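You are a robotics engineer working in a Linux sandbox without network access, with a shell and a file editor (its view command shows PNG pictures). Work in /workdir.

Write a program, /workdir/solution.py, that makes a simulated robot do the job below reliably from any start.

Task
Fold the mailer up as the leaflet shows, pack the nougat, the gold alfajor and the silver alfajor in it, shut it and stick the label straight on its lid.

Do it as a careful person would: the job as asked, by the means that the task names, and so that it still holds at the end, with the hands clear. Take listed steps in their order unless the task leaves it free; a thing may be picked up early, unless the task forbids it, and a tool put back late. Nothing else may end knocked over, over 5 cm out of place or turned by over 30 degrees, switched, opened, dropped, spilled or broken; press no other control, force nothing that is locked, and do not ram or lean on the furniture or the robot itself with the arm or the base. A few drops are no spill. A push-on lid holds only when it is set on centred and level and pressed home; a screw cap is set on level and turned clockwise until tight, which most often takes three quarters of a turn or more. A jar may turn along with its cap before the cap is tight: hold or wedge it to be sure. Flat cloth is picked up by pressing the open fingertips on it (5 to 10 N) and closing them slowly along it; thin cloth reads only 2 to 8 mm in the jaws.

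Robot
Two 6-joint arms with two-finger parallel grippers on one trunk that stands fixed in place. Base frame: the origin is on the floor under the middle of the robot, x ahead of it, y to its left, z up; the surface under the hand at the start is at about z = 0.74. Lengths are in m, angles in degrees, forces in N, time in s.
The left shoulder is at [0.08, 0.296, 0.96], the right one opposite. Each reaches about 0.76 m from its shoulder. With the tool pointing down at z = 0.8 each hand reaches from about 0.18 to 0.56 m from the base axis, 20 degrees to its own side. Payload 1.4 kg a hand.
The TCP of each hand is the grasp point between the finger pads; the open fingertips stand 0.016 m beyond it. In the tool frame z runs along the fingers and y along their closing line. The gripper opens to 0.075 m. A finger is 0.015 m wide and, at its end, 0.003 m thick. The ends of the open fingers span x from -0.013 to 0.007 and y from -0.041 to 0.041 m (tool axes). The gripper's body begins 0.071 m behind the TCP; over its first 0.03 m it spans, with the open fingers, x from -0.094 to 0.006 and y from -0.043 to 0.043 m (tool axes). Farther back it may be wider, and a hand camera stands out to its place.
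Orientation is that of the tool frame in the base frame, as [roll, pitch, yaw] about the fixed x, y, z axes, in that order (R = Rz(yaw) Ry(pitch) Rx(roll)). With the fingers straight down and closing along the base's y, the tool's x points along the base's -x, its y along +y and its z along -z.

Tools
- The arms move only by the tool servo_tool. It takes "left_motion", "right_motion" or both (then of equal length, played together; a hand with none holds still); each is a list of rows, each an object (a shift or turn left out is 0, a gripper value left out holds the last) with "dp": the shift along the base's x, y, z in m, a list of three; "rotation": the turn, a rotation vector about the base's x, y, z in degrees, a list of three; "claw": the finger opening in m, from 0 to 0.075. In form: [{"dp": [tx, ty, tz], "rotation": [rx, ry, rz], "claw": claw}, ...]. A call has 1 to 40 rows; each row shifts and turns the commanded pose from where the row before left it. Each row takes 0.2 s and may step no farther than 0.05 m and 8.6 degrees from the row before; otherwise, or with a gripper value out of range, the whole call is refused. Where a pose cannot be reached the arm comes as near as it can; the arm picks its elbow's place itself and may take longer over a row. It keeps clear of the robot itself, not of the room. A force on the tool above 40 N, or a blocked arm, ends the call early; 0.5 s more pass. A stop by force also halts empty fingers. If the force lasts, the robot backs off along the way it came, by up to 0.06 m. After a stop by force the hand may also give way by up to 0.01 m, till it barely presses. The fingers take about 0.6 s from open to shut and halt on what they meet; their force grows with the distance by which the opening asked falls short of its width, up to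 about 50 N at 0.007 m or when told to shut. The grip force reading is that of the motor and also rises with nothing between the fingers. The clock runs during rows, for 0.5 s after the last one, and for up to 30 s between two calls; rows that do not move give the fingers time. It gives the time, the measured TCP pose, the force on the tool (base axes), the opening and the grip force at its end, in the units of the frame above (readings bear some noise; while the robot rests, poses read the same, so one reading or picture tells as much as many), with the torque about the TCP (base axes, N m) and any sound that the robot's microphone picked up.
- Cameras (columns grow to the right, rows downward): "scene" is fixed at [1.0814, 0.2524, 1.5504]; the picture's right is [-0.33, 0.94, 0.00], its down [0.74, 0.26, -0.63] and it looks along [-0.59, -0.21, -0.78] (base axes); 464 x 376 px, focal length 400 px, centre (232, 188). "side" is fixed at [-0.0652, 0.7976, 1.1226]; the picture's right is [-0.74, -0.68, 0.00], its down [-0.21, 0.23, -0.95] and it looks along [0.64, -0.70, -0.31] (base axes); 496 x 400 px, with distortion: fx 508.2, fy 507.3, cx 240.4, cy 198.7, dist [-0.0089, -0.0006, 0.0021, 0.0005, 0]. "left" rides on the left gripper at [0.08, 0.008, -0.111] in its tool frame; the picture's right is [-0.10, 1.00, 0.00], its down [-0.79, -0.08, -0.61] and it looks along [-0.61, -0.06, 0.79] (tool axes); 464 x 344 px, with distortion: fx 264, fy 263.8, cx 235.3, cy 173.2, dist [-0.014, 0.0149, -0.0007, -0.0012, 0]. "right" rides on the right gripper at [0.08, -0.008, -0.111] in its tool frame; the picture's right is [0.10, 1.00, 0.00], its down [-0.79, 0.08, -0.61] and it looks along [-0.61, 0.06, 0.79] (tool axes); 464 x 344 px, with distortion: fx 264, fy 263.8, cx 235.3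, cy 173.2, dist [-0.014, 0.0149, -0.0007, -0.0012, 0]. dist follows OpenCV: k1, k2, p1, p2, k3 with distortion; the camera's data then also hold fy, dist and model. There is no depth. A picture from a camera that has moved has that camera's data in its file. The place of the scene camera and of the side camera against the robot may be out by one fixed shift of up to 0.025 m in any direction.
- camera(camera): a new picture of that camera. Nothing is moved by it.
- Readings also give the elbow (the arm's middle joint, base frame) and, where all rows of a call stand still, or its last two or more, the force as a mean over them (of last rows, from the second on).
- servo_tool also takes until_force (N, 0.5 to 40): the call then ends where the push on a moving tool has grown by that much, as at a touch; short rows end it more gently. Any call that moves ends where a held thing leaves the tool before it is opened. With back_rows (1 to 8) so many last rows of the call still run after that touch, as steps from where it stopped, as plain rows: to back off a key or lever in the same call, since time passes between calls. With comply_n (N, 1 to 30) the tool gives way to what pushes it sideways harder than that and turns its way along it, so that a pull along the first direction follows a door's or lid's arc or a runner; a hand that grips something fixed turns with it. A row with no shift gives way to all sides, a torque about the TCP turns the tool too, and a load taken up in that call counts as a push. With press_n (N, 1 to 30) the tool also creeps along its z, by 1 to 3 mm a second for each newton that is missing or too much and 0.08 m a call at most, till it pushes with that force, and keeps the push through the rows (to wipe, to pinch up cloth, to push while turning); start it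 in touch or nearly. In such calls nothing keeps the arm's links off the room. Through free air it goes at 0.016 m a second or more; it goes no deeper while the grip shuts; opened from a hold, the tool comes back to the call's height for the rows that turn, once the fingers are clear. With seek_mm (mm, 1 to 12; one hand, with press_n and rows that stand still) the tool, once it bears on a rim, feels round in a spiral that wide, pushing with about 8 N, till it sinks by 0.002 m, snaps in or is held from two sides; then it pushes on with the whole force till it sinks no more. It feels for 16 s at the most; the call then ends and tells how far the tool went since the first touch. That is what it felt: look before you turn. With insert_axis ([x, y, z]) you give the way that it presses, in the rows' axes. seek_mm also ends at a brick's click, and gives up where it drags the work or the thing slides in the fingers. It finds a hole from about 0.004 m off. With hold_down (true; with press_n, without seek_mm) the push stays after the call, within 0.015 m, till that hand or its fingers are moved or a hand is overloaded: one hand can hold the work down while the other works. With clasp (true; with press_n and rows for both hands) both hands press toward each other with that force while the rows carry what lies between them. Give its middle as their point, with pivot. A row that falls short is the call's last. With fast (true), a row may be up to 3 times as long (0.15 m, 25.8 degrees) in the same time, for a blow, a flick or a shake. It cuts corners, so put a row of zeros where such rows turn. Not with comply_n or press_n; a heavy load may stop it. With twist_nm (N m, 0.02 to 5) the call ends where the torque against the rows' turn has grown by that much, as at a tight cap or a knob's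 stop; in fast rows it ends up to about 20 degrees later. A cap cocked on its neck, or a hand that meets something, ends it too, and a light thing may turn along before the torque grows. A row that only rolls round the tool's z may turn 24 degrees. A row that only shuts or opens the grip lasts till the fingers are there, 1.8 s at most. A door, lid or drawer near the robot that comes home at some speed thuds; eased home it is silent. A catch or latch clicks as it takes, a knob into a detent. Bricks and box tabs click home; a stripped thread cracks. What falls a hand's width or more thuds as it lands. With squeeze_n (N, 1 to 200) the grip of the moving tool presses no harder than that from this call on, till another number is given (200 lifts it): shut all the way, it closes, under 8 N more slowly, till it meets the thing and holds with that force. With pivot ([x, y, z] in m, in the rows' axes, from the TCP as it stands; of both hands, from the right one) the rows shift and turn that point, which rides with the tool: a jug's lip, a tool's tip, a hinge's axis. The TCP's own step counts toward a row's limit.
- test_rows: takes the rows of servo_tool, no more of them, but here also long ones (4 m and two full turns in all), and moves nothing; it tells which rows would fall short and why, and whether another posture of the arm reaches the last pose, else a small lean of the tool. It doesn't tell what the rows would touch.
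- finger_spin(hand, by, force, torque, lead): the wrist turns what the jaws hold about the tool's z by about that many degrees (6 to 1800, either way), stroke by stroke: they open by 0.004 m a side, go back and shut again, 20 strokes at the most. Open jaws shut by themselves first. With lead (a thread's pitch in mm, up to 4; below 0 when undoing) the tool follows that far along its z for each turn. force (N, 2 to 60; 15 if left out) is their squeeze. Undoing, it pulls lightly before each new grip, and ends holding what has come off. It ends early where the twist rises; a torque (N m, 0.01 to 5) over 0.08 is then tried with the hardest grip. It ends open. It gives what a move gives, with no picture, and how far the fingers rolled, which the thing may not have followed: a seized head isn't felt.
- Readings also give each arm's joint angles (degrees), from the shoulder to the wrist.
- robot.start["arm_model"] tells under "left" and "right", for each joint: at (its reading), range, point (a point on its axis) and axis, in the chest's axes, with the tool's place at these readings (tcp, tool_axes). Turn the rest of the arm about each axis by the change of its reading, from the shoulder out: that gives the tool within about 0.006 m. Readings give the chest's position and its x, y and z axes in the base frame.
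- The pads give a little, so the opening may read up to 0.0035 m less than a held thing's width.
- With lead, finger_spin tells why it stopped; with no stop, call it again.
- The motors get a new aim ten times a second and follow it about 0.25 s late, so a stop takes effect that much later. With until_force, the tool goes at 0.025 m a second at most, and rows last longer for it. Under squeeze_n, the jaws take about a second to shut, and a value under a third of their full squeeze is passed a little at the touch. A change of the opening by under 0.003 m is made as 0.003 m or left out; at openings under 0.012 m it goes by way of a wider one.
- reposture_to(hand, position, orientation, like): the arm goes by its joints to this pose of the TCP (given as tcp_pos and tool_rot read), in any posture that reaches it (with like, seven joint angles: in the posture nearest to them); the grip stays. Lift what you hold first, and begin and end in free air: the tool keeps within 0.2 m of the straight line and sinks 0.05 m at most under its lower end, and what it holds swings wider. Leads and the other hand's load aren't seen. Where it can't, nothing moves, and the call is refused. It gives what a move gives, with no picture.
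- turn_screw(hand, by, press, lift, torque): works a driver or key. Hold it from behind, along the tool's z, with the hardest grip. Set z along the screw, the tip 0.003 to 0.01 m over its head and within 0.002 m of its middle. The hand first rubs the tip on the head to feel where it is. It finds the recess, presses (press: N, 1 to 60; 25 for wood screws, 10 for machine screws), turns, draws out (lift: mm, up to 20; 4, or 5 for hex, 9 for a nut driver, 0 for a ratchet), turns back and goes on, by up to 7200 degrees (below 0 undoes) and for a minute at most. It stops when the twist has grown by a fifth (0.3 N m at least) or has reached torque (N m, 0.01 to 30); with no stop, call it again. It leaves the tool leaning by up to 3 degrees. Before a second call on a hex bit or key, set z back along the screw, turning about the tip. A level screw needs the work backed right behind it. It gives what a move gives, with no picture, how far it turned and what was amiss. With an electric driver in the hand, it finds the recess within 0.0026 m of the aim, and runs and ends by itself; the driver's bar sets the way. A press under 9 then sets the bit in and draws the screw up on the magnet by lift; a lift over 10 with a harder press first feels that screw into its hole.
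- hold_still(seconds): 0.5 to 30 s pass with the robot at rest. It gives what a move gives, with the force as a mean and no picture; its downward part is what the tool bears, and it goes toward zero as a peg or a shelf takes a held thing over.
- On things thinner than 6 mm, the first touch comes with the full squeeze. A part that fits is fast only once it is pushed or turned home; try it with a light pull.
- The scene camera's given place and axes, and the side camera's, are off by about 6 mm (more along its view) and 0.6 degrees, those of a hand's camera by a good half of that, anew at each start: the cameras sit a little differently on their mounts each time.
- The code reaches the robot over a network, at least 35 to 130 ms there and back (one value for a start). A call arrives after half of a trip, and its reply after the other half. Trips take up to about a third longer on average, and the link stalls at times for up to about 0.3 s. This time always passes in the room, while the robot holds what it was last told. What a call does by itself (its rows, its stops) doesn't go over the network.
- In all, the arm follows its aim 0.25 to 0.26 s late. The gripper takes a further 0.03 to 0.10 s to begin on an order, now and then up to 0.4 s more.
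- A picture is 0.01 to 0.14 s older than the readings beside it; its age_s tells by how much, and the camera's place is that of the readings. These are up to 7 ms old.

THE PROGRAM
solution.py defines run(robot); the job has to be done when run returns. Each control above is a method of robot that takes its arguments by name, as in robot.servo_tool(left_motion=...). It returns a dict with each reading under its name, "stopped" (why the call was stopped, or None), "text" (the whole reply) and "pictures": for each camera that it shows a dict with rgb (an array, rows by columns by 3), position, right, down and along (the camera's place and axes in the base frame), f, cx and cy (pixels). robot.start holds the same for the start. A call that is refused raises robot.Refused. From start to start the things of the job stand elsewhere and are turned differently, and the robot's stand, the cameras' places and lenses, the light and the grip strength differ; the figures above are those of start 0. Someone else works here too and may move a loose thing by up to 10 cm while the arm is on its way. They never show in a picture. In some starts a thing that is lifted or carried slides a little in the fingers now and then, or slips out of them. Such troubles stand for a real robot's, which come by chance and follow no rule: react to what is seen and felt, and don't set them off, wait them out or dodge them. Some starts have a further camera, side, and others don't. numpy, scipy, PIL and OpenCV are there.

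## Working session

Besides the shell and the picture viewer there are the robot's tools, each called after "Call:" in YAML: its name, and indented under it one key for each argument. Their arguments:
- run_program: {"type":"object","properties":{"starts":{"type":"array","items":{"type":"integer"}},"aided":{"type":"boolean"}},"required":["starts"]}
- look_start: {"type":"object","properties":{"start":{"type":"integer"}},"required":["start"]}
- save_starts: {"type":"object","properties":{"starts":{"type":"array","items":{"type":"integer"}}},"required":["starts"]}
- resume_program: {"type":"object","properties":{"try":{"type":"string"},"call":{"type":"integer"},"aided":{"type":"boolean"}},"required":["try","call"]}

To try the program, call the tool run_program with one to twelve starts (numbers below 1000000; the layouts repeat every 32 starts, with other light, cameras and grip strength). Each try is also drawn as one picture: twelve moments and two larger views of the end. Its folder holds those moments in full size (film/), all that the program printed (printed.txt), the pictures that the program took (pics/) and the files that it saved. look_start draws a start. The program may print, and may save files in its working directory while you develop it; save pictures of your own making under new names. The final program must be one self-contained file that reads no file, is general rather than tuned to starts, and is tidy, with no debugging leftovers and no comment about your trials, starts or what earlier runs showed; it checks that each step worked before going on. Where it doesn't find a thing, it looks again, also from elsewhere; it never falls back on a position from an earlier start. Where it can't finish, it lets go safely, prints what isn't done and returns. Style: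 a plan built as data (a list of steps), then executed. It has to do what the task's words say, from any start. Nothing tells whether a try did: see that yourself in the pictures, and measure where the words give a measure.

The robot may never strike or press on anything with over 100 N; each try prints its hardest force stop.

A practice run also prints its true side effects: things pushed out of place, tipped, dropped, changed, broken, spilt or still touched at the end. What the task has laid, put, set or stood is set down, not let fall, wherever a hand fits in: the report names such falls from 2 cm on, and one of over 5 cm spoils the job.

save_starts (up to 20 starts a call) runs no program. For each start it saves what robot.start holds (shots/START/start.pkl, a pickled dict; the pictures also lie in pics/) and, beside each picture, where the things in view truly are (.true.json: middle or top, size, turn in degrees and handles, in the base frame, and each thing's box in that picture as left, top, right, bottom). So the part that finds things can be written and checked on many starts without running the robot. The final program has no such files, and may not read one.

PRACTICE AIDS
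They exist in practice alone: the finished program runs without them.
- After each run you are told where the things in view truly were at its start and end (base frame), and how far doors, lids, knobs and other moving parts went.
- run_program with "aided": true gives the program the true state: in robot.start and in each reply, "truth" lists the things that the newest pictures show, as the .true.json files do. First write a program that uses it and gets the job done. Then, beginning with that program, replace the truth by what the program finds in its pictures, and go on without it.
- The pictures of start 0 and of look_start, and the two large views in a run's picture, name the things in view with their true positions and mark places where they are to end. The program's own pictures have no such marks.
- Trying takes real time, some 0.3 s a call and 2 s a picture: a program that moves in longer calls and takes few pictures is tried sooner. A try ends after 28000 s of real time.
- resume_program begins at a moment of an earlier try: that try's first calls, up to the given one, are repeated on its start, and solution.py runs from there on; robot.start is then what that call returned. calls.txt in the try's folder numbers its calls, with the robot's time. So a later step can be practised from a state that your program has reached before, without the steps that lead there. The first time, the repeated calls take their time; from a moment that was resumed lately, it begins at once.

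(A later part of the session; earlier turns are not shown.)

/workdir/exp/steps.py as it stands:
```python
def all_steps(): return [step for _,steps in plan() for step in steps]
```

```bash
cd /workdir; grep -n "class Pry" src/h_fold.py; sed -n '/^class Pry/,/^class Carry/p' src/h_fold.py
```

```text
168:class Pry(Action):
class Pry(Action):
    """Raises a panel off the table with one hand: a fingertip presses at the crease,
    the other finger's pad grips the panel's edge, and the hand rolls over. Part of the bend stays."""

    SQUEEZE, PRESS, tries = 7.0, 12.0, 8
    # How much farther the gripping finger is tilted down to the table, from slip to slip.
    TILTS = (1.2, 2.0, 0.3, -0.7, 2.8, -1.6)

    def __init__(self, panel, along, rolls, enough):
        self.panel, self.along, self.rolls, self.enough = panel, along, rolls, enough
        self.slips = self.strokes = 0

    def done(self, job):
        return job.mailer[self.panel] > self.enough - 3 * max(self.strokes - 2, 0)

    def ways(self, job):
        return [(hand, flip, roll) for roll in self.rolls for hand in hands_for(job, None, self.panel) for flip in flips(job, hand, self.panel)]

    def ranges(self, job, *way):
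        return {"side": (-1, 1), "along": self.along, "pitch": (-12, 2, 14), "end pitch": (-25, 2, 40)}

    def script(self, job, p, hand, flip, roll):
        mailer, out, i = job.mailer, outward(self.panel), INDEX[self.panel]
        frame, begin = mailer.frame[:3, :3], max(mailer[self.panel], 0)
        reach = length_of(self.panel) * math.cos(math.radians(begin))
        opening = min(0.075, reach + 0.013)
        spare = float(np.clip(opening - reach, 0.0045, 0.007))
        tilt = math.degrees(CARD / opening) + self.TILTS[self.slips % len(self.TILTS)] if begin < 5 else 0.0
        along = p["along"] * (np.sign(p["side"]) if self.panel == "front" else 1)
        pivot = apply(mailer.frame, CREASE_POINT[i] + scaled(along, np.abs(np.cross(out, EZ))) + out * (reach + spare - opening) + EZ * CARD / 2)

        def stop(angle, claw):
            pitch = p["pitch"] + (p["end pitch"] - p["pitch"]) * max(0.0, angle - 12) / (roll - 12)
            axes = frame @ rot(CREASE_AXIS[i], angle - tilt) @ facing(crease_heading(self.panel, flip), pitch)
            tip = np.stack(np.broadcast_arrays(np.clip(pitch * 0.002, -0.007, 0.007), -flip * claw / 2, TIP), -1)
            return Stop(tool_at(pivot, axes, tip), claw, -self.PRESS * EZ, ("all", "table"), tip)

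        down, left = stop(0, opening), mailer.folded({self.panel: set_after(begin + roll)})
        off = stop(roll, opening).but(force=NO_FORCE)
        wide = stop(0, min(0.075, opening + 0.014 * (begin > 12))).but(force=NO_FORCE)
        return [Moment("start", mailer, {hand: wide.but(EZ * 0.045, touch=(self.panel,))}), Moment("near", mailer, {hand: wide.but(EZ * 0.007)}),
                Moment("press", mailer, {hand: down.but(force=NO_FORCE)}), Moment("press", mailer, {hand: down}),
                *(Moment("roll", mailer.folded({self.panel: begin + angle}), {hand: stop(angle, opening - spare - 0.002)}) for angle in np.linspace(0, roll, 6)[1:]),
                Moment("leave", left, {hand: off}), Moment("leave", left, {hand: off.but(EZ * 0.012)}),
                *(Moment("leave", left, {hand: stop(angle, opening).but(EZ * up, force=NO_FORCE)}) for angle, up in ((roll / 2, 0.05), (0, 0.075)))]

    def run(self, job, script, hand, flip, roll):
        rig = job.rig
        opening = stop_of(script, "press", hand).claw
        empty = min(opening, length_of(self.panel) * math.cos(math.radians(job.mailer[self.panel])) + 0.011) - 0.021
        job.play(script, "near", 0.08)
        rig.settle([hand], 0.001, 2)
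        job.play(script, "press", 0.03)
        rig.grip(hand, empty, squeeze_n=self.SQUEEZE)
        trace("  opening", hand.opening, opening)  #dev
        self.slips += 1
        steep = job.mailer[self.panel] > 18
        if steep or hand.opening > empty + 0.003:
            job.play(script, "roll", 0.08, jaws=False)
            if steep or hand.opening > empty + 0.003:
                rig.wait(4.0)
                job.mailer, self.slips, self.strokes = script[-1].mailer, self.slips - 1, self.strokes + 1
            trace("  opening", hand.opening)  #dev
            rig.grip(hand, opening, squeeze_n=200)
            job.play(script, "leave", 0.1)
        else:
            rig.move({hand: [hand.held().but(force=NO_FORCE), script[0].stops[hand]]}, 0.08, squeeze_n=200)
        job.look({self.panel: range(0, 66, 8)}, shift=0.01)


def pinching(shape, panel, u, v, aim, flip):
    """The tool's pose with the fingers on either face of a panel. Their tips are at (u, v) of the blank, and they point along aim in it."""
    axes = rot(EZ, aim) @ np.array([flip * EY, flip * EZ, EX]).T
    return shape.poses()[INDEX[panel]] @ tool_at(np.stack(np.broadcast_arrays(u, v, 0.0), -1), axes, EZ * TIP)


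def shapes_between(one, other, step=22.0):
    count = max(1, math.ceil(np.abs(other.angles - one.angles).sum() / step))
    return [Mailer(one.frame, one.angles + (other.angles - one.angles) * k / count) for k in range(1, count + 1)]


class Carry(Action):
```

```bash
cd /workdir; grep -n "PryTest" -A48 solution.py | head -120; grep -n "opening\|step\|Pry" runs/083_start1027/log.txt | head -80
```

```text
3097:class PryTest(Pry):
3098-    tries=99
3099-    def __init__(self):
3100-        Pry.__init__(self,'right back ear',(0.075,0.08,0.085),(15,),40)
3101-        self.todo=[(p,t) for t in (1.2,-0.7,2.8,0.3,-1.6,2.0) for p in (2,7,12)]
3102-    def done(self,job): return not self.todo
3103-    def ways(self,job): return [(job.rig.right,-1,15)]
3104-    def ranges(self,job,*way):
3105-        p,t=self.todo[0]; self.TILTS=(t,)
3106-        return {'side':(1,1),'along':self.along,'pitch':(p,p),'end pitch':(17,17)}
3107-    def script(self,job,p,hand,flip,roll):
3108-        mailer, out, i = job.mailer, outward(self.panel), INDEX[self.panel]
3109-        frame, begin = mailer.frame[:3, :3], 0
3110-        reach = length_of(self.panel); opening = min(0.075, reach + 0.013)
3111-        spare = float(np.clip(opening - reach, 0.0045, 0.007))
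3112-        tilt = math.degrees(CARD / opening) + self.TILTS[0]
3113-        pivot = apply(mailer.frame, CREASE_POINT[i] + scaled(p['along'], np.abs(np.cross(out, EZ))) + out * (reach + spare - opening) + EZ * CARD / 2)
3114-        def stop(angle, claw):
3115-            pitch = p["pitch"] + (p["end pitch"] - p["pitch"]) * angle/roll
3116-            axes = frame @ rot(CREASE_AXIS[i], angle - tilt) @ facing(crease_heading(self.panel, flip), pitch)
3117-            tip = np.stack(np.broadcast_arrays(np.clip(pitch * 0.002, -0.007, 0.007), -flip * claw / 2, TIP), -1)
3118-            return Stop(tool_at(pivot, axes, tip), claw, -self.PRESS * EZ, ("all", "table"), tip)
3119-        down=stop(0,opening); wide=down.but(force=NO_FORCE)
3120-        return [Moment("start", mailer, {hand: wide.but(EZ * 0.045, touch=(self.panel,))}), Moment("near", mailer, {hand: wide.but(EZ * 0.007)}),
3121-                Moment("press", mailer, {hand: wide}), Moment("press", mailer, {hand: down}),
3122-                *(Moment("roll", mailer.folded({self.panel: begin + angle}), {hand: stop(angle, opening - spare - 0.002)}) for angle in (7.5,15)),
3123-                Moment('back',mailer,{hand:stop(7,opening)}),Moment('back',mailer,{hand:down}),Moment('back',mailer,{hand:wide}),Moment('back',mailer,{hand:wide.but(EZ*0.045)})]
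3124-    def run(self,job,script,hand,flip,roll):
3125-        rig=job.rig; p,t=self.todo.pop(0)
3126-        opening = stop_of(script, "press", hand).claw; empty=opening-0.023
3127-        job.play(script, "near", 0.08); rig.settle([hand], 0.001, 2); job.play(script, "press", 0.03)
3128-        e=np.degrees(gap(hand.goal,hand.tool())[3:])
3129-        rig.grip(hand, empty, squeeze_n=self.SQUEEZE); a=hand.opening; b=0
3130-        if a>empty+0.003:
3131-            job.play(script,'roll',0.08,jaws=False); b=hand.opening
3132-            rig.grip(hand, opening, squeeze_n=200); job.play(script,'back',0.1)
3133-        else: rig.move({hand: [hand.held().but(force=NO_FORCE), script[0].stops[hand]]}, 0.08, squeeze_n=200)
3134-        trace('RESULT',p,t,round(a,4),round(b,4),e.round(1))
3135:def plan(): return [('a',[Calibrate(),Survey(),Slide(),Calibrate(),Slide(8)]),('b',[PryTest()])]
3136-FORCE=globals().get('FORCE',())
3137-def run(robot):
3138-    global LOG
3139-    LOG=open('log.txt','w'); cv2.setNumThreads(1)
3140-    STEPS=all_steps(); BEGIN=[]
3141-    for _,steps in plan(): BEGIN+=[len(BEGIN)]*len(steps)
3142-    if FROM is None:
3143-        job=Job(Rig(Counted(robot))); k=0
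3144-    else:
3145-        job=load(robot,'/workdir/runs/%s_start%d/state_%s.pkl'%(FROM[0],start_number(),FROM[1])); k=globals().get('FIRST') or int(FROM[1].rstrip('x'))
3146-    if globals().get('PARK'): job.park(); save(job,'parked')
3147-    mishaps={}; again=False
3148-    while k<min(UNTIL,len(STEPS)):
3149-        WATCH[:]=[getattr(STEPS[k],'name','')]; trace('STEP',k,type(STEPS[k]).__name__)
3150-        try:
3151-            if again: again=False; start_over(job)
3152-            if k in FORCE: STEPS[k].done(job); STEPS[k].perform(job)
3153-            execute(job,STEPS[k])
3154-        except Unfinished as e:
3155-            trace('UNFINISHED',k,e); print('UNFINISHED',k,type(STEPS[k]).__name__,e); save(job,'u%d'%k)
3156-            mishaps[BEGIN[k]]=mishaps.get(BEGIN[k],0)+1
3157-            if mishaps[BEGIN[k]]<4: k=BEGIN[k]; again=True; continue
3158-            shots(job); stand_clear(job); break
3159-        except Exception:
3160-            import traceback; trace(traceback.format_exc()); print(traceback.format_exc()[-700:]); shots(job); break
3161-        k+=1; save(job,str(k))
3162-    if k==len(STEPS): stand_clear(job); shots(job)
3163-    print('reached',k,'sim %.0f real %.0f cpu %.0f'%(job.rig.reply['time'],time.time()-T0,time.process_time()))
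31:STEP 5 Pry
32:PLAN Pry right back ear ['right', -1, 38] cost 0.45 worst 0.04 7 side=0.0524 along=0.0826 pitch=11.1 end pitch=38.6 call 56
38:  opening 0.0393 0.061799999999999994
40:PLAN Pry right back ear ['right', -1, 38] cost 0.45 worst 0.01 7 side=0.191 along=0.0824 pitch=11.2 end pitch=38.3 call 72
45:  opening 0.04 0.061799999999999994
47:PLAN Pry right back ear ['right', -1, 38] cost 0.54 worst 0.06 7 side=0.121 along=0.082 pitch=13 end pitch=40 call 86
52:  opening 0.0505 0.061799999999999994
54:  opening 0.039
57:PLAN Pry right back ear ['right', -1, 38] cost 0.73 worst 0.17 7 side=0.0865 along=0.075 pitch=12.7 end pitch=40 call 102
62:  opening 0.0532 0.061799999999999994
64:  opening 0.0385
67:PLAN Pry right back ear ['right', -1, 38] cost 0.43 worst 0.03 7 side=0.249 along=0.0829 pitch=11 end pitch=37.7 call 118
72:  opening 0.04 0.061799999999999994
74:PLAN Pry right back ear ['left', -1, 56] cost 0.59 worst 0.41 3 side=-0.0251 along=0.075 pitch=14 end pitch=1.96 call 132
80:  opening 0.0563 0.061799999999999994
82:  opening 0.0375
85:PLAN Pry right back ear ['right', -1, 38] cost 0.52 worst 0.03 7 side=0.266 along=0.0828 pitch=12.8 end pitch=40 call 150
91:  opening 0.0398 0.061799999999999994
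93:PLAN Pry right back ear ['right', -1, 38] cost 0.50 worst 0.04 7 side=0.727 along=0.0823 pitch=12.3 end pitch=39.1 call 166
98:  opening 0.0387 0.061799999999999994
100:UNFINISHED 5 the step Pry did not work
107:STEP 5 Pry
108:PLAN Pry right back ear ['right', -1, 38] cost 0.79 worst 0.27 7 side=-0.462 along=0.075 pitch=12.8 end pitch=40 call 185
113:  opening 0.0395 0.061799999999999994
115:PLAN Pry right back ear ['left', -1, 56] cost 0.37 worst 0.08 3 side=0.802 along=0.0761 pitch=14 end pitch=2.28 call 199
121:  opening 0.0398 0.061799999999999994
123:PLAN Pry right back ear ['right', -1, 38] cost 0.48 worst 0.02 7 side=-0.382 along=0.0816 pitch=12.5 end pitch=37.5 call 215
129:  opening 0.038 0.061798471164699484
131:PLAN Pry right back ear ['right', -1, 38] cost 2.53 worst 1.01 9 side=-0.379 along=0.075 pitch=14 end pitch=40 call 231
137:  opening 0.0405 0.061799999999999994
139:PLAN Pry right back ear ['right', -1, 38] cost 0.56 worst 0.03 7 side=0.937 along=0.0815 pitch=14 end pitch=39.1 call 245
144:  opening 0.039 0.061799999999999994
146:PLAN Pry right back ear ['right', -1, 38] cost 0.53 worst 0.03 7 side=0.14 along=0.0821 pitch=13.1 end pitch=39.1 call 259
151:  opening 0.0385 0.061799999515215524
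153:PLAN Pry right back ear ['right', -1, 38] cost 0.65 worst 0.08 7 side=-0.0868 along=0.0782 pitch=14 end pitch=40 call 273
158:  opening 0.0395 0.061799999999999994
160:PLAN Pry right back ear ['right', -1, 38] cost 1.53 worst 0.61 7 side=-0.137 along=0.075 pitch=14 end pitch=40 call 287
165:  opening 0.039 0.06179949565256407
167:UNFINISHED 5 the step Pry did not work
174:STEP 5 Pry
175:PLAN Pry right back ear ['right', -1, 38] cost 0.50 worst 0.03 7 side=-0.381 along=0.0817 pitch=12.6 end pitch=38.5 call 306
180:  opening 0.0395 0.061799999999999994
182:PLAN Pry right back ear ['left', -1, 56] cost 3.22 worst 1.60 9 side=-0.0517 along=0.075 pitch=14 end pitch=2.01 call 320
184:PLAN Pry right back ear ['left', -1, 56] cost 3.22 worst 1.60 9 side=0.0902 along=0.075 pitch=14 end pitch=1.99 call 320
193:STEP 5 Pry
194:PLAN Pry right back ear ['left', -1, 38] cost 3.27 worst 1.62 9 side=0.213 along=0.075 pitch=14 end pitch=1.98 call 325
196:PLAN Pry right back ear ['left', -1, 46] cost 3.27 worst 1.62 9 side=0.384 along=0.075 pitch=14 end pitch=1.99 call 325
```

```bash
cd /workdir; cat /tmp/prystat.py; cat go.sh; cat final.sh
```

```text
import glob,re,collections,sys
rows=[]
for f in sorted(glob.glob('/workdir/runs/07[5-9]_*/log.txt')+glob.glob('/workdir/runs/08*/log.txt')):
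    L=open(f).read().split('\n'); run=f.split('/')[3]; cur=None
    for l in L:
        if l.startswith('PLAN'): cur=None
        if l.startswith('PLAN Pry'):
            m=re.match(r"PLAN Pry (.*?) \['(\w+)', (-?1), (\d+)\].*worst (\S+).* along=(\S+) pitch=(\S+) end pitch=(\S+)",l)
            cur=dict(run=run,panel=m[1],hand=m[2],flip=int(m[3]),roll=int(m[4]),pitch=float(m[7]),end=float(m[8]),op=[]); rows.append(cur)
        elif cur is not None and l.startswith('  opening'): cur['op']+=[float(x) for x in l.split()[1:]]
rows=[r for r in rows if r['op']]
g=collections.defaultdict(list)
for r in rows:
    if r['op'][1]<0.0612 and 'ear' in r['panel']: continue
    empty=r['op'][1]-0.023
    res='miss' if len(r['op'])==2 else 'lost' if r['op'][2]<empty+0.0045 else 'ok'
    r['res']=res; g[r['panel'],r['hand'],r['flip'],r['roll']].append(res)
for k,v in sorted(g.items()): print(k,collections.Counter(v))
by=collections.defaultdict(list)
for r in rows:
    if 'res' in r: by[r['run'],r['panel']].append(r)
for k,v in by.items():
    if sum(r['res']!='ok' for r in v)>=2: print(k,int(k[0].split('start')[1])%32,' '.join('%s%s%d/p%d:%s'%(r['hand'][0],'+' if r['flip']>0 else '-',r['roll'],r['pitch'],r['res']) for r in v))
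#!/bin/bash
# go.sh UNTIL [RUN STATE] : build the driver
cd /workdir
if [ -z "$2" ]; then echo "FROM=None; UNTIL=$1" > /tmp/cfg.py; else echo "FROM=('$2','$3'); UNTIL=$1" > /tmp/cfg.py; grep -H "== saved $3 " runs/$2_start*/log.txt; fi
echo "$EXTRA" >> /tmp/cfg.py
./build.sh exp/steps.py /tmp/cfg.py exp/drive.py
#!/bin/bash
# final.sh : the program without development lines
cd /workdir; cat src/*.py | grep -v '#dev$' | python3 -c "
import sys,re
s=sys.stdin.read(); s=re.sub(r'\n{4,}','\n\n\n',s); sys.stdout.write(s)" > solution.py
python3 - <<'PY'
import ast,builtins,re
s=open('/workdir/solution.py').read(); t=ast.parse(s)
names=[n for n in ast.walk(t) if isinstance(n,ast.Name)]
stored={n.id for n in names if not isinstance(n.ctx,ast.Load)}|{a.arg for n in ast.walk(t) if isinstance(n,ast.arguments) for a in n.args+n.kwonlyargs+[x for x in (n.vararg,n.kwarg) if x]}
defs={n.name for n in ast.walk(t) if isinstance(n,(ast.FunctionDef,ast.ClassDef))}
imps={(a.asname or a.name) for n in ast.walk(t) if isinstance(n,(ast.Import,ast.ImportFrom)) for a in n.names}
exc={n.name for n in ast.walk(t) if isinstance(n,ast.ExceptHandler)}
loaded={n.id for n in names if isinstance(n.ctx,ast.Load)}; attrs={n.attr for n in ast.walk(t) if isinstance(n,ast.Attribute) and isinstance(n.ctx,ast.Load)}
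print('undefined',loaded-stored-defs-imps-exc-set(dir(builtins)))
print('unused',sorted((defs|imps|stored)-loaded-attrs-{'run','__init__','__getitem__','_'}))
print('unread attrs',sorted({n.attr for n in ast.walk(t) if isinstance(n,ast.Attribute) and isinstance(n.ctx,ast.Store)}-attrs))
for f in ast.walk(t):
    if isinstance(f,ast.FunctionDef):
        st={n.id for n in ast.walk(f) if isinstance(n,ast.Name) and isinstance(n.ctx,ast.Store)}; ld={n.id for n in ast.walk(f) if isinstance(n,ast.Name) and isinstance(n.ctx,ast.Load)}
        if st-ld-{'_'}: print('local unused',f.name,st-ld-{'_'})
print(len(s.split('\n')),'lines', 'dev' in re.findall(r'#(\w+)',s))
PY
```

```bash
cd /workdir; python3 - <<'E'
import glob,collections,numpy as np
g=collections.defaultdict(list)
for f in glob.glob('runs/084_start*/log.txt'):
    for l in open(f):
        if l.startswith('RESULT'):
            w=l.split(); g[float(w[2]),int(w[1])].append((float(w[3]),float(w[4])))
for k in sorted(g):
    a=np.array(g[k]); print(k,'grip mean %.4f'%a[:,0].mean(),'held',(a[:,1]>0.0432).sum(),'of',len(a), np.sort(a[:,1]*1000).round(0))
E
python3 /tmp/prystat.py; sed -n 20,100p runs/083_start1027/log.txt | cut -c1-220
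```

```text
(-1.6, 2) grip mean 0.0532 held 7 of 8 [39. 45. 46. 46. 46. 46. 47. 48.]
(-1.6, 7) grip mean 0.0531 held 8 of 8 [45. 46. 46. 46. 46. 47. 50. 51.]
(-1.6, 12) grip mean 0.0536 held 8 of 8 [45. 45. 46. 46. 47. 50. 50. 50.]
(-0.7, 2) grip mean 0.0514 held 6 of 8 [39. 40. 43. 45. 46. 48. 50. 51.]
(-0.7, 7) grip mean 0.0533 held 7 of 8 [37. 48. 49. 52. 53. 53. 53. 53.]
(-0.7, 12) grip mean 0.0524 held 7 of 8 [37. 46. 46. 49. 50. 51. 52. 52.]
(0.3, 2) grip mean 0.0506 held 6 of 8 [41. 42. 44. 45. 45. 46. 46. 48.]
(0.3, 7) grip mean 0.0520 held 8 of 8 [46. 46. 46. 47. 47. 47. 48. 50.]
(0.3, 12) grip mean 0.0506 held 8 of 8 [46. 46. 46. 46. 48. 49. 49. 50.]
(1.2, 2) grip mean 0.0458 held 3 of 8 [ 0. 37. 42. 43. 43. 44. 45. 49.]
(1.2, 7) grip mean 0.0485 held 6 of 8 [39. 43. 45. 46. 48. 49. 50. 51.]
(1.2, 12) grip mean 0.0468 held 5 of 8 [ 0. 42. 43. 44. 45. 46. 49. 51.]
(2.0, 2) grip mean 0.0455 held 6 of 8 [37. 40. 44. 45. 45. 46. 46. 46.]
(2.0, 7) grip mean 0.0438 held 5 of 8 [ 0.  0.  0. 45. 45. 45. 48. 48.]
(2.0, 12) grip mean 0.0442 held 5 of 8 [ 0.  0. 43. 44. 44. 45. 46. 46.]
(2.8, 2) grip mean 0.0432 held 3 of 8 [ 0.  0. 37. 39. 42. 44. 44. 45.]
(2.8, 7) grip mean 0.0407 held 0 of 8 [ 0.  0.  0.  0.  0.  0.  0. 42.]
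(2.8, 12) grip mean 0.0413 held 1 of 8 [ 0.  0.  0.  0.  0.  0. 43. 45.]
  press   l off[ 1 -1 0] F[ 0.6 -0.3 -5.6]  M[0.443, 0.083, 0.741] -13
  drag    l off[0 0 1] F[-1.7 -1.7 -6.2]  M[0.428, 0.079, 0.741] -10
  up      l off[ 2 1 -2] F[-0.2 -0.1 1.1]  M[0.427, 0.079, 0.741] -10
  look [(258, 276), (129, 150), (222, 259)] err 1.1 -1.1 0.7
slide 4.2 4.0 [ 0.41   0.085 -8.   ]
== saved 3 call 56 sim 87 real 129 {'camera': [31, 26, 31, 0], 'servo_tool': [24, 60, 0, 87], 'test_rows': [1, 5, 0, 0]}
STEP 3 Calibrate
== saved 4 call 56 sim 87 real 129 {'camera': [31, 26, 31, 0], 'servo_tool': [24, 60, 0, 87], 'test_rows': [1, 5, 0, 0]}
STEP 4 Slide
slide 4.2 4.0 [ 0.41   0.085 -8.   ]
== saved 5 call 56 sim 87 real 129 {'camera': [31, 26, 31, 0], 'servo_tool': [24, 60, 0, 87], 'test_rows': [1, 5, 0, 0]}
STEP 5 Pry
PLAN Pry right back ear ['right', -1, 38] cost 0.45 worst 0.04 7 side=0.0524 along=0.0826 pitch=11.1 end pitch=38.6 call 56
   [57 test_rows] every row is in reach
   [59 test_rows] every row is in reach
  look [(246, 279), (216, 257), (124, 147)] err 1.4 -0.3 0.5
  near    r off[ 0 2 -1] F[0.3 0. 1.1]  M[0.427, 0.079, 0.741] -10
  press   r off[-1 -2 -1] F[ 0.3 -1.3 -12.7]  M[0.427, 0.079, 0.741] -10
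  opening 0.0393 0.061799999999999994
  look [(257, 288), (226, 262), (119, 144)] err 0.9 -0.3 0.7
PLAN Pry right back ear ['right', -1, 38] cost 0.45 worst 0.01 7 side=0.191 along=0.0824 pitch=11.2 end pitch=38.3 call 72
   [73 test_rows] every row is in reach
  look [(250, 285), (226, 261), (120, 148)] err 0.9 -0.2 0.7
  near    r off[-1 -1 -1] F[ 0.1 -0.  0.5]  M[0.429, 0.08, 0.742] -10
  press   r off[-2 0 0] F[ 0.6 -1.4 -12.3]  M[0.429, 0.08, 0.742] -10
  opening 0.04 0.061799999999999994
  look [(250, 286), (227, 263), (120, 144)] err 1.1 0.0 -0.1
PLAN Pry right back ear ['right', -1, 38] cost 0.54 worst 0.06 7 side=0.121 along=0.082 pitch=13 end pitch=40 call 86
   [87 test_rows] every row is in reach
  look [(248, 280), (227, 264), (123, 146)] err 1.1 -0.4 -0.1
  near    r off[-1 0 -1] F[-0.1 -0.  0.3]  M[0.429, 0.08, 0.742] -9
  press   r off[-3 -3 -2] F[ 1.1 -0.9 -11.1]  M[0.429, 0.08, 0.742] -9
  opening 0.0505 0.061799999999999994
  roll    r off[-2 0 -5] F[ 0.1  0.8 -10.6]  M[0.429, 0.078, 0.742] -9
  opening 0.039
  leave   r off[ 0 1 -2] F[0. 0.1 1.2]  M[0.429, 0.08, 0.742] -9
  look [(266, 297), (235, 271), (147, 163)] err 1.4 -0.3 -0.1
PLAN Pry right back ear ['right', -1, 38] cost 0.73 worst 0.17 7 side=0.0865 along=0.075 pitch=12.7 end pitch=40 call 102
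   [103 test_rows] every row is in reach
  look [(247, 281), (228, 266), (126, 151)] err 1.2 -0.3 -0.1
  near    r off[ 0 1 -2] F[ 0. -0. 1.]  M[0.429, 0.08, 0.742] -9
  press   r off[-1 -2 -3] F[ 0.7 -1.2 -11.1]  M[0.429, 0.08, 0.742] -9
  opening 0.0532 0.061799999999999994
  roll    r off[ 0 3 -5] F[ -0.4  0.3 -10.8]  M[0.429, 0.081, 0.742] -9
  opening 0.0385
  leave   r off[-2 0 -2] F[0.3 0.2 1.1]  M[0.429, 0.081, 0.742] -9
  look [(266, 297), (241, 281), (152, 171)] err 1.5 -0.4 -0.1
PLAN Pry right back ear ['right', -1, 38] cost 0.43 worst 0.03 7 side=0.249 along=0.0829 pitch=11 end pitch=37.7 call 118
   [119 test_rows] every row is in reach
  look [(252, 284), (229, 271), (122, 151)] err 1.6 -0.1 -0.1
  near    r off[-1 1 -1] F[0.4 0. 1. ]  M[0.429, 0.081, 0.742] -9
  press   r off[-2 -1 1] F[ 0.6 -1.2 -12.6]  M[0.429, 0.081, 0.742] -9
  opening 0.04 0.061799999999999994
  look [(255, 289), (220, 265), (124, 151)] err 1.5 0.1 -0.3
PLAN Pry right back ear ['left', -1, 56] cost 0.59 worst 0.41 3 side=-0.0251 along=0.075 pitch=14 end pitch=1.96 call 132
   [133 test_rows] every row is in reach
   [135 test_rows] every row is in reach
  look [(270, 289), (107, 131), (113, 138)] err 1.9 -2.8 0.1
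  near    l off[-2 2 -3] F[ 0.2 -0.2 0.9] Rbe0 M[0.429, 0.079, 0.742] -9
  press   l off[ 1 -3 0] F[ 1.  -2.1 -11.1] Rbe0 M[0.429, 0.079, 0.742] -9
  opening 0.0563 0.061799999999999994
  roll    l off[ 1 2 -8] F[ 0.5  0. -10.5] Rbe0 M[0.43, 0.081, 0.742] -9
  opening 0.0375
  leave   l off[2 0 2] F[-0.3 0.3 -0.9] Rbe0 M[0.43, 0.082, 0.741] -9
  look [(264, 297), (0, 143), (105, 152)] err 0.6 0.1 0.0 Rbe -2/0
PLAN Pry right back ear ['right', -1, 38] cost 0.52 worst 0.03 7 side=0.266 along=0.0828 pitch=12.8 end pitch=40 call 150
   [151 test_rows] every row is in reach
   [153 test_rows] every row is in reach
  look [(261, 291), (193, 229), (110, 137)] err 0.4 0.1 0.1
  near    r off[ 4 -1 -1] F[0.3 1.1 2.4] Rbe0 M[0.43, 0.082, 0.741] -9
  press   r off[-1 -4 -1] F[ 0.8 -0.7 -11.9] Rbe0 M[0.43, 0.082, 0.741] -9
  opening 0.0398 0.061799999999999994
  look [(264, 292), (194, 233), (109, 137)] err 0.7 0.5 0.2
PLAN Pry right back ear ['right', -1, 38] cost 0.50 worst 0.04 7 side=0.727 along=0.0823 pitch=12.3 end pitch=39.1 call 166
   [167 test_rows] every row is in reach
  look [(262, 291), (193, 230), (112, 141)] err 0.7 0.2 0.1
  near    r off[ 4 0 -2] F[0.4 1. 2.6]  M[0.43, 0.083, 0.742] -9
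  press   r off[ 1 -3 0] F[ 1.  -0.6 -12.1]  M[0.43, 0.083, 0.742] -9
  opening 0.0387 0.061799999999999994
  look [(263, 292), (195, 235), (113, 141)] err 1.4 -0.4 0.1
UNFINISHED 5 the step Pry did not workTraceback (most recent call last):
  File "/tmp/prystat.py", line 9, in <module>
    cur=dict(run=run,panel=m[1],hand=m[2],flip=int(m[3]),roll=int(m[4]),pitch=float(m[7]),end=float(m[8]),op=[]); rows.append(cur)
                           ~^^^
TypeError: 'NoneType' object is not subscriptable
```

```bash
cd /workdir; grep -n "def set_after" -A8 src/*.py; sed -n 1,167p src/h_fold.py
```

```text
src/h_fold.py:136:def set_after(peak):
src/h_fold.py-137-    """The angle that a crease keeps after it was held at the peak."""
src/h_fold.py-138-    return 0.63 * (peak - 10)
src/h_fold.py-139-
src/h_fold.py-140-
src/h_fold.py-141-def outward(panel):
src/h_fold.py-142-    return np.array(PANELS[panel][2] + (0,), float)
src/h_fold.py-143-
src/h_fold.py-144-


# ---------------------------------------------------------------- holding the mailer

NO_FORCE = np.zeros(3)


def tool_at(point, axes, spot):
    """The pose that puts a spot of the tool at a point."""
    return pose(point - turned(axes, spot), axes)


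def section(height):
    """The corners of the shut fingers' cross section at that height over their tips."""
    heights, *sizes = np.array(FINGER_SECTIONS)[::-1].T
    back, front, thick = (np.interp(TIP - height, heights, size) for size in sizes)
    return np.array(box_corners((back, front), (-thick, thick), (TIP - height,)))


def foremost(axes, direction, corners=section(0)):
    """The spot of the shut fingertips that stands out most in a direction."""
    reach = turned(np.swapaxes(axes, -1, -2), direction) @ corners.T
    weight = np.exp((reach - reach.max(-1, keepdims=True)) / 0.0005)
    return weight @ corners / weight.sum(-1, keepdims=True)


def on_panel(mailer, panel, u, v, w=0.0):
    return apply(mailer.poses()[INDEX[panel]], np.stack(np.broadcast_arrays(u, v, w), -1))


def scaled(amount, direction):
    return np.asarray(amount)[..., None] * direction


def stop_of(script, phase, hand):
    return next(moment.stops[hand] for moment in reversed(script) if moment.phase == phase and hand in moment.stops)


class Press:
    """Holds a flat panel down with the shut fingertips."""

    def __init__(self, panel, us, vs):
        self.panel, self.us, self.vs = panel, us, vs

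    def ranges(self, hand):
        return {"hold u": self.us, "hold v": self.vs, "hold heading": (-140, 140), "hold pitch": (-10, 10, 50), "hold roll": (-35, 0, 35)}

    def script(self, job, p, hand):
        """Where the hand starts, and the moments up to the hold."""
        mailer = job.mailer
        axes = facing(yaw_of(mailer.frame) + p["hold heading"], p["hold pitch"], p["hold roll"])
        point = on_panel(mailer, self.panel, p["hold u"], p["hold v"], CARD / 2)
        down = Stop(tool_at(point, axes, foremost(axes, -EZ)), 0.0, -10 * EZ)
        return down.but(EZ * 0.04, force=NO_FORCE), [Moment("hold", mailer, {hand: down})]

    def take(self, job, script, hand):
        down = stop_of(script, "hold", hand)
        job.rig.move({hand: down.but(EZ * 0.006, force=NO_FORCE)}, 0.08)
        job.rig.move({hand: [down.but(force=NO_FORCE), down]}, 0.03)

    def leave(self, job, script, hand):
        down = stop_of(script, "hold", hand).but(force=NO_FORCE)
        job.rig.move({hand: [down, down.but(EZ * 0.01), down.but(EZ * 0.04)]}, 0.08)


def bumping(job, outline, places, room):
    """The cost of sliding an outline of the mailer straight to each of these places (x, y, yaw), past the things on the table."""
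    now = vec(*job.mailer.frame[:2, 3], yaw_of(job.mailer.frame))
    frames = lying(*np.moveaxis(now + np.multiply.outer((0, 0.3, 0.6, 1), places - now), -1, 0))
    posts = {name: (frame, halves + EZ * (name in job.things)) for name, (frame, halves) in job.solids(job.packed).items()}
    clear = distances(outline @ np.swapaxes(frames[..., :3, :3], -1, -2) + frames[..., None, :3, 3], posts).min(-2)
    return ((np.maximum(np.minimum(clear[0], room) - clear[1:], 0) / 0.007) ** 2 + (np.maximum(np.minimum(clear[0], 0.006) - clear[1:], 0) / 0.002) ** 2).sum((0, 2))


def overhanging(job, places):
    """The cost of the mailer's base being near the table's edges at each of these places."""
    frames = lying(*places.T)[:, None]
    corners = turned(frames[..., :3, :3], OUTLINES[0]) + frames[..., :3, 3]
    return (np.maximum(0.022 - job.inside(corners).min(1), 0) / 0.006) ** 2


class Slide(Action):
    """Drags the blank under the open fingertips to where both hands can fold it. The fingertips slip, so it follows only in part."""

    tries, PRESS, FOLLOWS = 7, 6.0, vec(0.6, 0.6, 1, 1, 1, 0.42)
    PLACES = np.array(list(itertools.product(np.arange(0.35, 0.445, 0.01), np.arange(0.04, 0.235, 0.015), range(-12, 13, 4))))

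    def __init__(self, slack=0.5):
        self.slack, self.strokes = slack, 0

    def costs(self, job, places):
        x, y, yaw = places.T
        handy = ((x - 0.393) / 0.025) ** 2 + (np.maximum(0.165 - y + 0.002 * yaw, 0) / 0.04) ** 2 + (np.maximum(y - 0.19, 0) / 0.03) ** 2 + (yaw / 8) ** 2
        return handy + overhanging(job, places) + bumping(job, EDGE_POINT[::6], places, 0.02)

    def done(self, job):
        costs = self.costs(job, np.vstack([(*job.mailer.frame[:2, 3], yaw_of(job.mailer.frame)), self.PLACES]))
        self.goal = lying(*self.PLACES[costs[1:].argmin()])
        trace("slide", costs[0].round(1), costs[1:].min().round(1), self.PLACES[costs[1:].argmin()])  #dev
        return costs[0] < costs.min() + self.slack + 0.1 * self.strokes ** 2 or job.mailer["back"] > 15

    def ways(self, job):
        return [(hand,) for hand in hands_for(job, None)]

    def ranges(self, job, hand):
        return {"heading": (-130, 130), "pitch": (0, 10, 45), "u": (-0.01, 0.02, 0.035)}

    def script(self, job, p, hand):
        mailer = job.mailer
        stroke = gap(mailer.frame, self.goal) / self.FOLLOWS
        stroke = np.r_[stroke[:3] * min(1, 0.16 / max(np.linalg.norm(stroke[:3]), 0.01)), np.clip(stroke[3:], -0.8, 0.8)]
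        moved, slip = Mailer(nudge(mailer.frame, stroke * self.FOLLOWS), mailer.angles), (stroke * (1 - self.FOLLOWS))[:3]
        axes, point, spot = facing(yaw_of(mailer.frame) + p["heading"], p["pitch"]), on_panel(mailer, "base", p["u"], 0, CARD / 2) - slip / 2, vec(0.007, 0, TIP)
        down = Stop(tool_at(point, axes, spot), 0.07, -self.PRESS * EZ, spot=spot)
        pulling = down.but(force=self.PRESS * (0.45 * stroke[:3] / max(np.linalg.norm(stroke[:3]), 0.02) - EZ))
        light, there = down.but(force=NO_FORCE), pulling.but(tool=tool_at(point + stroke[:3], rot_exp(stroke[3:]) @ axes, spot))
        before = [("start", light.but(EZ * 0.04)), ("down", light.but(EZ * 0.005)), ("press", light), ("press", down), ("drag", pulling)]
        after = [("drag", there), ("up", there.but(force=NO_FORCE)), ("up", there.but(EZ * 0.07, force=NO_FORCE))]
        return [Moment(phase, shape, {hand: stop}) for shape, stops in ((mailer, before), (moved, after)) for phase, stop in stops]

    def run(self, job, script, hand):
        job.play(script, "down", 0.08)
        job.play(script, "press", 0.03)
        job.play(script, "drag", 0.03)
        job.play(script, "up", 0.08)
        job.mailer, self.strokes = script[-1].mailer, self.strokes + 1
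        job.look(shift=0.025, turn=6, reach=40)


# ---------------------------------------------------------------- folding

FULL_FOLD = 141.0
DWELL = 7.0


def set_after(peak):
    """The angle that a crease keeps after it was held at the peak."""
    return 0.63 * (peak - 10)


def outward(panel):
    return np.array(PANELS[panel][2] + (0,), float)


def hands_for(job, names, panel="base"):
    """The named hands, or both, with the one nearer to the panel first."""
    hands, middle = job.rig.hands, on_panel(job.mailer, panel, *OUTLINES[INDEX[panel]].mean(0))
    return [hands[name] for name in names.split()] if names else sorted(hands.values(), key=lambda hand: -hand.side * middle[1])


def crease_heading(panel, flip):
    """The heading along a crease of the flat blank, with the panel on the hand's left (flip 1) or right."""
    out = outward(panel)
    return wrap(math.degrees(math.atan2(out[1], out[0])) - 90 * flip)


def flips(job, hand, panel):
    """The flips that the hand's wrist can turn to, the easier one first."""
    turn = {flip: abs(wrap(yaw_of(job.mailer.frame) + crease_heading(panel, flip) - bearing(hand, job.mailer.frame[:3, 3]))) for flip in (1, -1)}
    return sorted((flip for flip in turn if turn[flip] < 130), key=turn.get)


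def length_of(panel):
    """How far a panel reaches from its crease, without its tabs."""
    return (OUTLINES[INDEX[panel]] - CREASE_POINT[INDEX[panel]]).dot(outward(panel)).max() - 0.004 * panel.endswith("inner")
```

```bash
cd /workdir; cat src/m_plan.py; sed -i "s/if l.startswith('PLAN Pry'):/if l.startswith('PLAN Pry '):/" /tmp/prystat.py; python3 /tmp/prystat.py
```

```text
# ---------------------------------------------------------------- the plan

def span(side, *values):
    return sorted(SIDES[side] * value for value in values)


def front_ear(side):
    name, spot = side + " front ear", ((-0.108, -0.102, -0.095), span(side, 0.1, 0.108, 0.118))
    return Carry(name, None, spot, span(side, -50, 0, 20), (0, 25), {name: FULL_FOLD}, 72, Press("base", (-0.03, 0.04), (-0.2, 0.2)))


def back_ear(side):
    name, spot = side + " back ear", ((0.075, 0.088, 0.105), span(side, 0.095, 0.1, 0.105))
    return [Pry(name, (0.075, 0.085, 0.098), (56, 46, 38), 40), Carry(name, None, spot, span(side, -135, -90, -45), (22, 32), {name: FULL_FOLD}, 72)]


def back_wall(peak, enough, keep):
    """The left hand raises the back wall by its ear."""
    spot = ((0.085, 0.095, 0.105), (0.098, 0.103, 0.11))
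    return Carry("left back ear", "left", spot, (-150, -45), (0,), {"back": peak, "left back ear": 88}, enough, keep=keep)


def packing(name, side, place):
    return [Move(Shift(wanted=(name, side))), Drag(name, side), Pick(name, side), Put(name, side, place)]


def plan():
    """The job's stages in their order, each with its steps."""
    return [
        ("find the mailer and the things round it", [Calibrate(), Survey()]),
        ("draw the blank within reach", [Slide(), Calibrate()]),
        ("crease the back wall's ears", [Slide(8), *back_ear("right"), *back_ear("left")]),
        ("fold the front wall up", [Slide(8), Pry("front", (0.025, 0.04, 0.06), (48, 40, 32), 42),
                                    Carry("front", "right left", ((-0.105, -0.09, -0.08), (-0.06, 0.06)), (-65, 0, 65), (22, 32), {"front": FULL_FOLD}, 72)]),
        ("turn its ears in", [Slide(8), front_ear("left"), front_ear("right")]),
        ("fold the back wall up and roll the right side wall in", [Slide(3), Hold("right", Press("base", (-0.04, 0.03), (-0.22, -0.14))), back_wall(62, 22, False),
                                                                   back_wall(91, 80, True), Release("right"), Roll("right"), Release()]),
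        ("roll the left side wall in", [Keep("right"), Shift((0.39, 0.165, 0), slack=4), Roll("left")]),
        ("bring the box before the robot", [Keep(), Shift(wanted=("nougat", "left")), Release()]),
        ("pack the nougat", packing("nougat", "left", (0.004, -0.036))),
        ("pack the gold alfajor", packing("gold alfajor", "right", (0.004, 0.022))),
        ("pack the silver alfajor", packing("silver alfajor", "right", (0.004, 0.022))),
        ("crease the flap", [Move(Shift()), Keep("right", (-0.025, -0.015, 0), (30, 45, 55), [Flap.PEAK]), Shift(), Flap(), Release()]),
        ("crease the wings", [Move(Shift()), Wings()]),
        ("lead the wings and the flap into the box and shut the lid", [Move(Shift()), Enter(), Tuck()]),
        ("lay the label on the lid", [Inspect(), Peel(), Stick()]),
        ("press the label on", [Smooth()]),
    ]


def carry_out(job, steps, tries=4):
    """Executes the steps of a stage in their order. After a mishap the hands let go of the mailer and the stage starts over with a fresh look."""
    try:
        for step in steps:
            execute(job, step)
    except Unfinished:
        if tries == 1:
            raise
        start_over(job)
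        carry_out(job, steps, tries - 1)


def start_over(job):
    execute(job, Release())
    if job.rounds:
        job.park()
        job.look(shift=0.02, turn=5, reach=32)


def stand_clear(job):
    """Sets down what the hands still carry, lets go of the mailer and parks the hands."""
    rig = job.rig
    for hand in rig.hands.values():
        if hand.carries:
            place = hand.carries.frame
            job.travel({hand: Stop(place @ inv(hand.grip)).but(EZ * 0.06)})
            rig.move({hand: Stop(hand.goal).but(-EZ * 0.058)}, 0.04, jaws=False)
            hand.carries = None
        if hand in job.kept or hand.goal[2, 3] < TABLE + 0.12:
            rig.move({hand: Stop(hand.goal)}, 0.05, jaws=False)
            rig.grip(hand, hand.opening + 0.012, squeeze_n=200)
            rig.move({hand: Stop(hand.goal).but(EZ * 0.07)}, 0.06)
    job.kept = []
    if job.mailer:
        job.park()


def run(robot):
    job, stages = Job(Rig(robot)), plan()
    try:
        while stages:
            carry_out(job, stages[0][1])
            stages.pop(0)
    except (Unfinished, robot.Refused) as trouble:
        print(f"Stopped, as {trouble}. Not done: {'; '.join(name for name, _ in stages)}.")
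    try:
        stand_clear(job)
    except (Unfinished, robot.Refused) as trouble:
        print(f"The hands are not parked, as {trouble}.")
('front', 'left', -1, 40) Counter({'lost': 3})
('front', 'left', -1, 48) Counter({'lost': 73, 'ok': 45, 'miss': 2})
('front', 'left', 1, 48) Counter({'lost': 2})
('front', 'right', 1, 48) Counter({'lost': 10, 'ok': 3})
('left back ear', 'left', 1, 56) Counter({'ok': 25, 'lost': 18, 'miss': 2})
('right back ear', 'left', -1, 56) Counter({'lost': 29, 'ok': 20, 'miss': 5})
('right back ear', 'right', -1, 38) Counter({'miss': 14, 'lost': 3, 'ok': 2})
('right back ear', 'right', -1, 46) Counter({'lost': 1})
('075_start194', 'front') 2 r+48/p11:lost r+48/p12:ok r+48/p14:lost
('075_start197', 'front') 5 l-48/p2:ok l-48/p2:lost l-48/p3:lost
('075_start198', 'front') 6 l-48/p2:lost l-48/p1:lost l-48/p2:ok l-48/p2:ok l-48/p2:lost
('075_start202', 'front') 10 l-48/p1:lost l-48/p2:lost r+48/p4:lost
('075_start203', 'front') 11 l-48/p1:lost l-48/p2:ok l-48/p2:lost
('075_start215', 'front') 23 l+48/p-12:lost l-48/p10:lost l-48/p7:lost
('076_start192', 'left back ear') 0 l+56/p1:lost l+56/p2:lost
('076_start195', 'right back ear') 3 r-38/p11:lost r-38/p10:miss r-38/p11:ok
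('076_start198', 'front') 6 l-48/p1:lost l-48/p2:lost l-48/p1:lost l-48/p2:lost l-48/p1:lost l-48/p1:lost l-48/p2:lost l-48/p2:lost l-48/p2:lost l-48/p1:lost l-48/p1:lost l-48/p2:lost l-48/p2:lost l-48/p2:lost l-48/p1:lost l-48/p1:lost l-48/p1:lost l-48/p2:ok l-40/p1:lost
('076_start203', 'front') 11 l-48/p1:lost l-48/p2:miss l-48/p1:ok l-48/p1:lost
('076_start205', 'left back ear') 13 l+56/p2:lost l+56/p1:lost
('076_start215', 'left back ear') 23 l+56/p1:miss l+56/p2:miss l+56/p2:ok
('076_start222', 'right back ear') 30 l-56/p11:miss l-56/p12:miss l-56/p11:ok
('076_start251', 'front') 27 l-48/p2:lost r+48/p2:ok r+48/p2:lost
('078_start256', 'right back ear') 0 l-56/p5:lost l-56/p5:lost
('078_start256', 'front') 0 l-48/p2:lost l-48/p2:lost l-48/p2:lost
('078_start262', 'right back ear') 6 l-56/p2:lost l-56/p2:lost
('078_start262', 'front') 6 l-48/p1:lost l-48/p1:ok l-48/p2:lost
('078_start267', 'right back ear') 11 l-56/p14:miss r-46/p9:lost l-56/p14:ok
('078_start269', 'front') 13 l-48/p2:ok l-48/p1:lost l-48/p4:lost
('078_start277', 'front') 21 l-48/p1:lost l-48/p2:ok l-48/p2:lost l-48/p1:lost l-48/p1:lost
('078_start279', 'front') 23 l+48/p-9:lost l-48/p7:ok l-48/p6:lost
('083_start1025', 'right back ear') 1 l-56/p8:lost l-56/p5:lost l-56/p5:ok
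('083_start1026', 'right back ear') 2 l-56/p6:lost l-56/p4:lost l-56/p3:ok
('083_start1027', 'right back ear') 3 r-38/p11:miss r-38/p11:miss r-38/p13:lost r-38/p12:lost r-38/p11:miss l-56/p14:lost r-38/p12:miss r-38/p12:miss r-38/p12:miss l-56/p14:miss r-38/p12:miss r-38/p14:miss r-38/p14:miss r-38/p13:miss r-38/p14:miss r-38/p14:miss r-38/p12:miss
('083_start1028', 'front') 4 l-48/p2:lost l-48/p1:ok l-48/p1:lost
('083_start1029', 'right back ear') 5 l-56/p4:lost l-56/p4:ok l-56/p2:lost
('083_start1029', 'front') 5 l-48/p2:lost l-48/p2:ok l-48/p1:lost l-40/p5:lost
('083_start1031', 'front') 7 l-48/p1:lost l-48/p1:lost l-48/p2:ok l-48/p1:lost
('083_start1032', 'right back ear') 8 l-56/p4:lost l-56/p2:lost l-56/p1:ok
('083_start1032', 'front') 8 l-48/p2:miss l-48/p2:ok l-48/p2:lost
('083_start1033', 'front') 9 l-48/p2:lost l-48/p1:lost
```

```bash
cd /workdir; sed -n '/STEP 5 Pry/,/STEP 6/p' runs/083_start1025/log.txt | cut -c1-200; grep -n "FINGER_SECTIONS" -A3 src/*.py | head -12; sed -n '/^class Action/,/^def execute/p' src/g_job.py | head -120
```

```text
STEP 5 Pry
PLAN Pry right back ear ['left', -1, 56] cost 0.06 worst 0.02 1 side=-0.544 along=0.0836 pitch=8.32 end pitch=1.56 call 92
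   [93 test_rows] every row is in reach
  look [(336, 344), (107, 131), (119, 134)] err -0.4 -0.8 -0.1
  near    l off[-2 1 -3] F[-0.1 0.  0.6]  M[0.395, 0.133, 0.742] -1
  press   l off[ 0 -1 0] F[ 1.2 -1.2 -11.6]  M[0.395, 0.133, 0.742] -1
  opening 0.0559 0.061799999999999994
  roll    l off[ 4 1 -7] F[ -1.  0.9 -10.9] Rbe5 M[0.396, 0.132, 0.742] -1
  opening 0.0396
  leave   l off[ 0 0 -1] F[ 0.5 -0.  1.1] Rbe5 M[0.394, 0.133, 0.742] -2
  look [(332, 342), (134, 155), (125, 136)] err -0.2 -0.1 0.6 Rbe 6/5
PLAN Pry right back ear ['left', -1, 56] cost 0.02 worst 0.00 1 side=-0.463 along=0.0842 pitch=5.8 end pitch=0.53 call 108
   [109 test_rows] every row is in reach
  look [(314, 322), (108, 139), (122, 130)] err -0.3 -0.1 0.7 Rbe 6/5
  near    l off[ 0 0 -3] F[ 0.5 -0.2 1.6] Rbe5 M[0.394, 0.133, 0.742] -2
  press   l off[ 1 -1 0] F[ 0.2 -1.4 -11.4] Rbe5 M[0.394, 0.133, 0.742] -2
  opening 0.0568 0.061495473272378705
  roll    l off[ 6 -1 -7] F[ -1.9  2. -10.5] Rbe4 M[0.395, 0.137, 0.742] -1
  opening 0.0389
  leave   l off[ 0 0 -1] F[-0.1 0.1 0.3] Rbe4 M[0.391, 0.145, 0.742] -3
  look [(331, 346), (119, 137), (116, 129)] err -0.7 -0.6 0.8 Rbe 5/4
PLAN Pry right back ear ['left', -1, 56] cost 0.02 worst 0.01 1 side=-0.15 along=0.0847 pitch=5.36 end pitch=1.9 call 124
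   [125 test_rows] every row is in reach
  look [(319, 329), (108, 137), (103, 122)] err -0.9 -0.5 0.8 Rbe 5/4
  near    l off[ 0 1 -1] F[ 0.1 -0.2 0.6] Rbe4 M[0.391, 0.145, 0.742] -3
  press   l off[-5 2 0] F[ 0.6 -1.1 -12.5] Rbe4 M[0.391, 0.145, 0.742] -3
  opening 0.0594 0.06162561784092072
  roll    l off[ 0 0 -4] F[ -0.3  0.8 -11.3] Rbe56 M[0.392, 0.15, 0.742] -2
  opening 0.0449
  leave   l off[ 1 0 -1] F[ 0.2 -0.1 0.8] Rbe29 M[0.392, 0.15, 0.742] -2
  look [(331, 341), (126, 166), (121, 131)] err -0.2 -0.5 -0.0 Rbe 29/29
PLAN Pry right back ear ['left', -1, 56] cost 0.00 worst 0.00 1 side=0.141 along=0.0846 pitch=3.03 end pitch=2.06 call 141
   [142 test_rows] every row is in reach
  look [(315, 324), (110, 152), (106, 124)] err -0.3 -0.7 0.0 Rbe 29/29
  near    l off[-2 2 -5] F[ 0.8 -0.2 2. ] Rbe29 M[0.392, 0.15, 0.742] -2
  press   l off[-2 -3 0] F[ 0.3 -0.7 -12.2] Rbe29 M[0.392, 0.15, 0.742] -2
  opening 0.0422 0.05554184260865947
  roll    l off[ 0 -2 -4] F[ -0.1  1. -12.1]  M[0.393, 0.15, 0.742] -2
  opening 0.0387
  leave   l off[ 0 0 -1] F[ 0.3 -0.  0.7] Rbe51 M[0.393, 0.152, 0.742] -2
  look [(326, 342), (120, 157), (103, 146)] err -0.6 -0.7 0.0 Rbe 53/51
== saved 6 call 158 sim 267 real 348 {'camera': [72, 63, 72, 0], 'servo_tool': [78, 218, 0, 258], 'test_rows': [6, 10, 0, 0], 'hold_still': [2, 12, 0, 9]}
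STEP 6 Carry
src/c_vision.py:10:FINGER_SECTIONS = [(0.016, -0.007, 0.007, 0.003), (-0.011, -0.028, 0.007, 0.007), (-0.045, -0.056, 0.008, 0.020),
src/c_vision.py-11-                   (-0.064, -0.098, 0.008, 0.024), (-0.080, -0.098, 0.008, 0.024)]
src/c_vision.py-12-
src/c_vision.py-13-
--
src/c_vision.py:19:                 for z, back, front, thick in FINGER_SECTIONS]
src/c_vision.py-20-        pieces += [a + b for a, b in zip(rings, rings[1:])]
src/c_vision.py-21-    pieces.append(box_corners((-0.096, 0.007), (-0.043, 0.043), (-0.071, -0.098)))
src/c_vision.py-22-    pieces.append(box_corners((-0.096, -0.014), (-0.030, 0.030), (-0.098, -0.200)))
--
src/f_plan.py:8:    heights, backs, fronts, thicknesses = np.array(FINGER_SECTIONS)[::-1].T
src/f_plan.py-9-    for z in (0.0145, 0.009, 0.002, -0.007, -0.018, -0.031, -0.046, -0.066):
class Action:
    """A step of the plan. It is performed until it is done, in one of its ways and with parameters chosen from its ranges."""

    tries, ignores = 3, ()

    def ways(self, job):
        return [()]

    def look(self, job):
        job.look()

    def perform(self, job):
        script, way = job.approach(self)
        self.run(job, script, *way)


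def execute(job, step):
```

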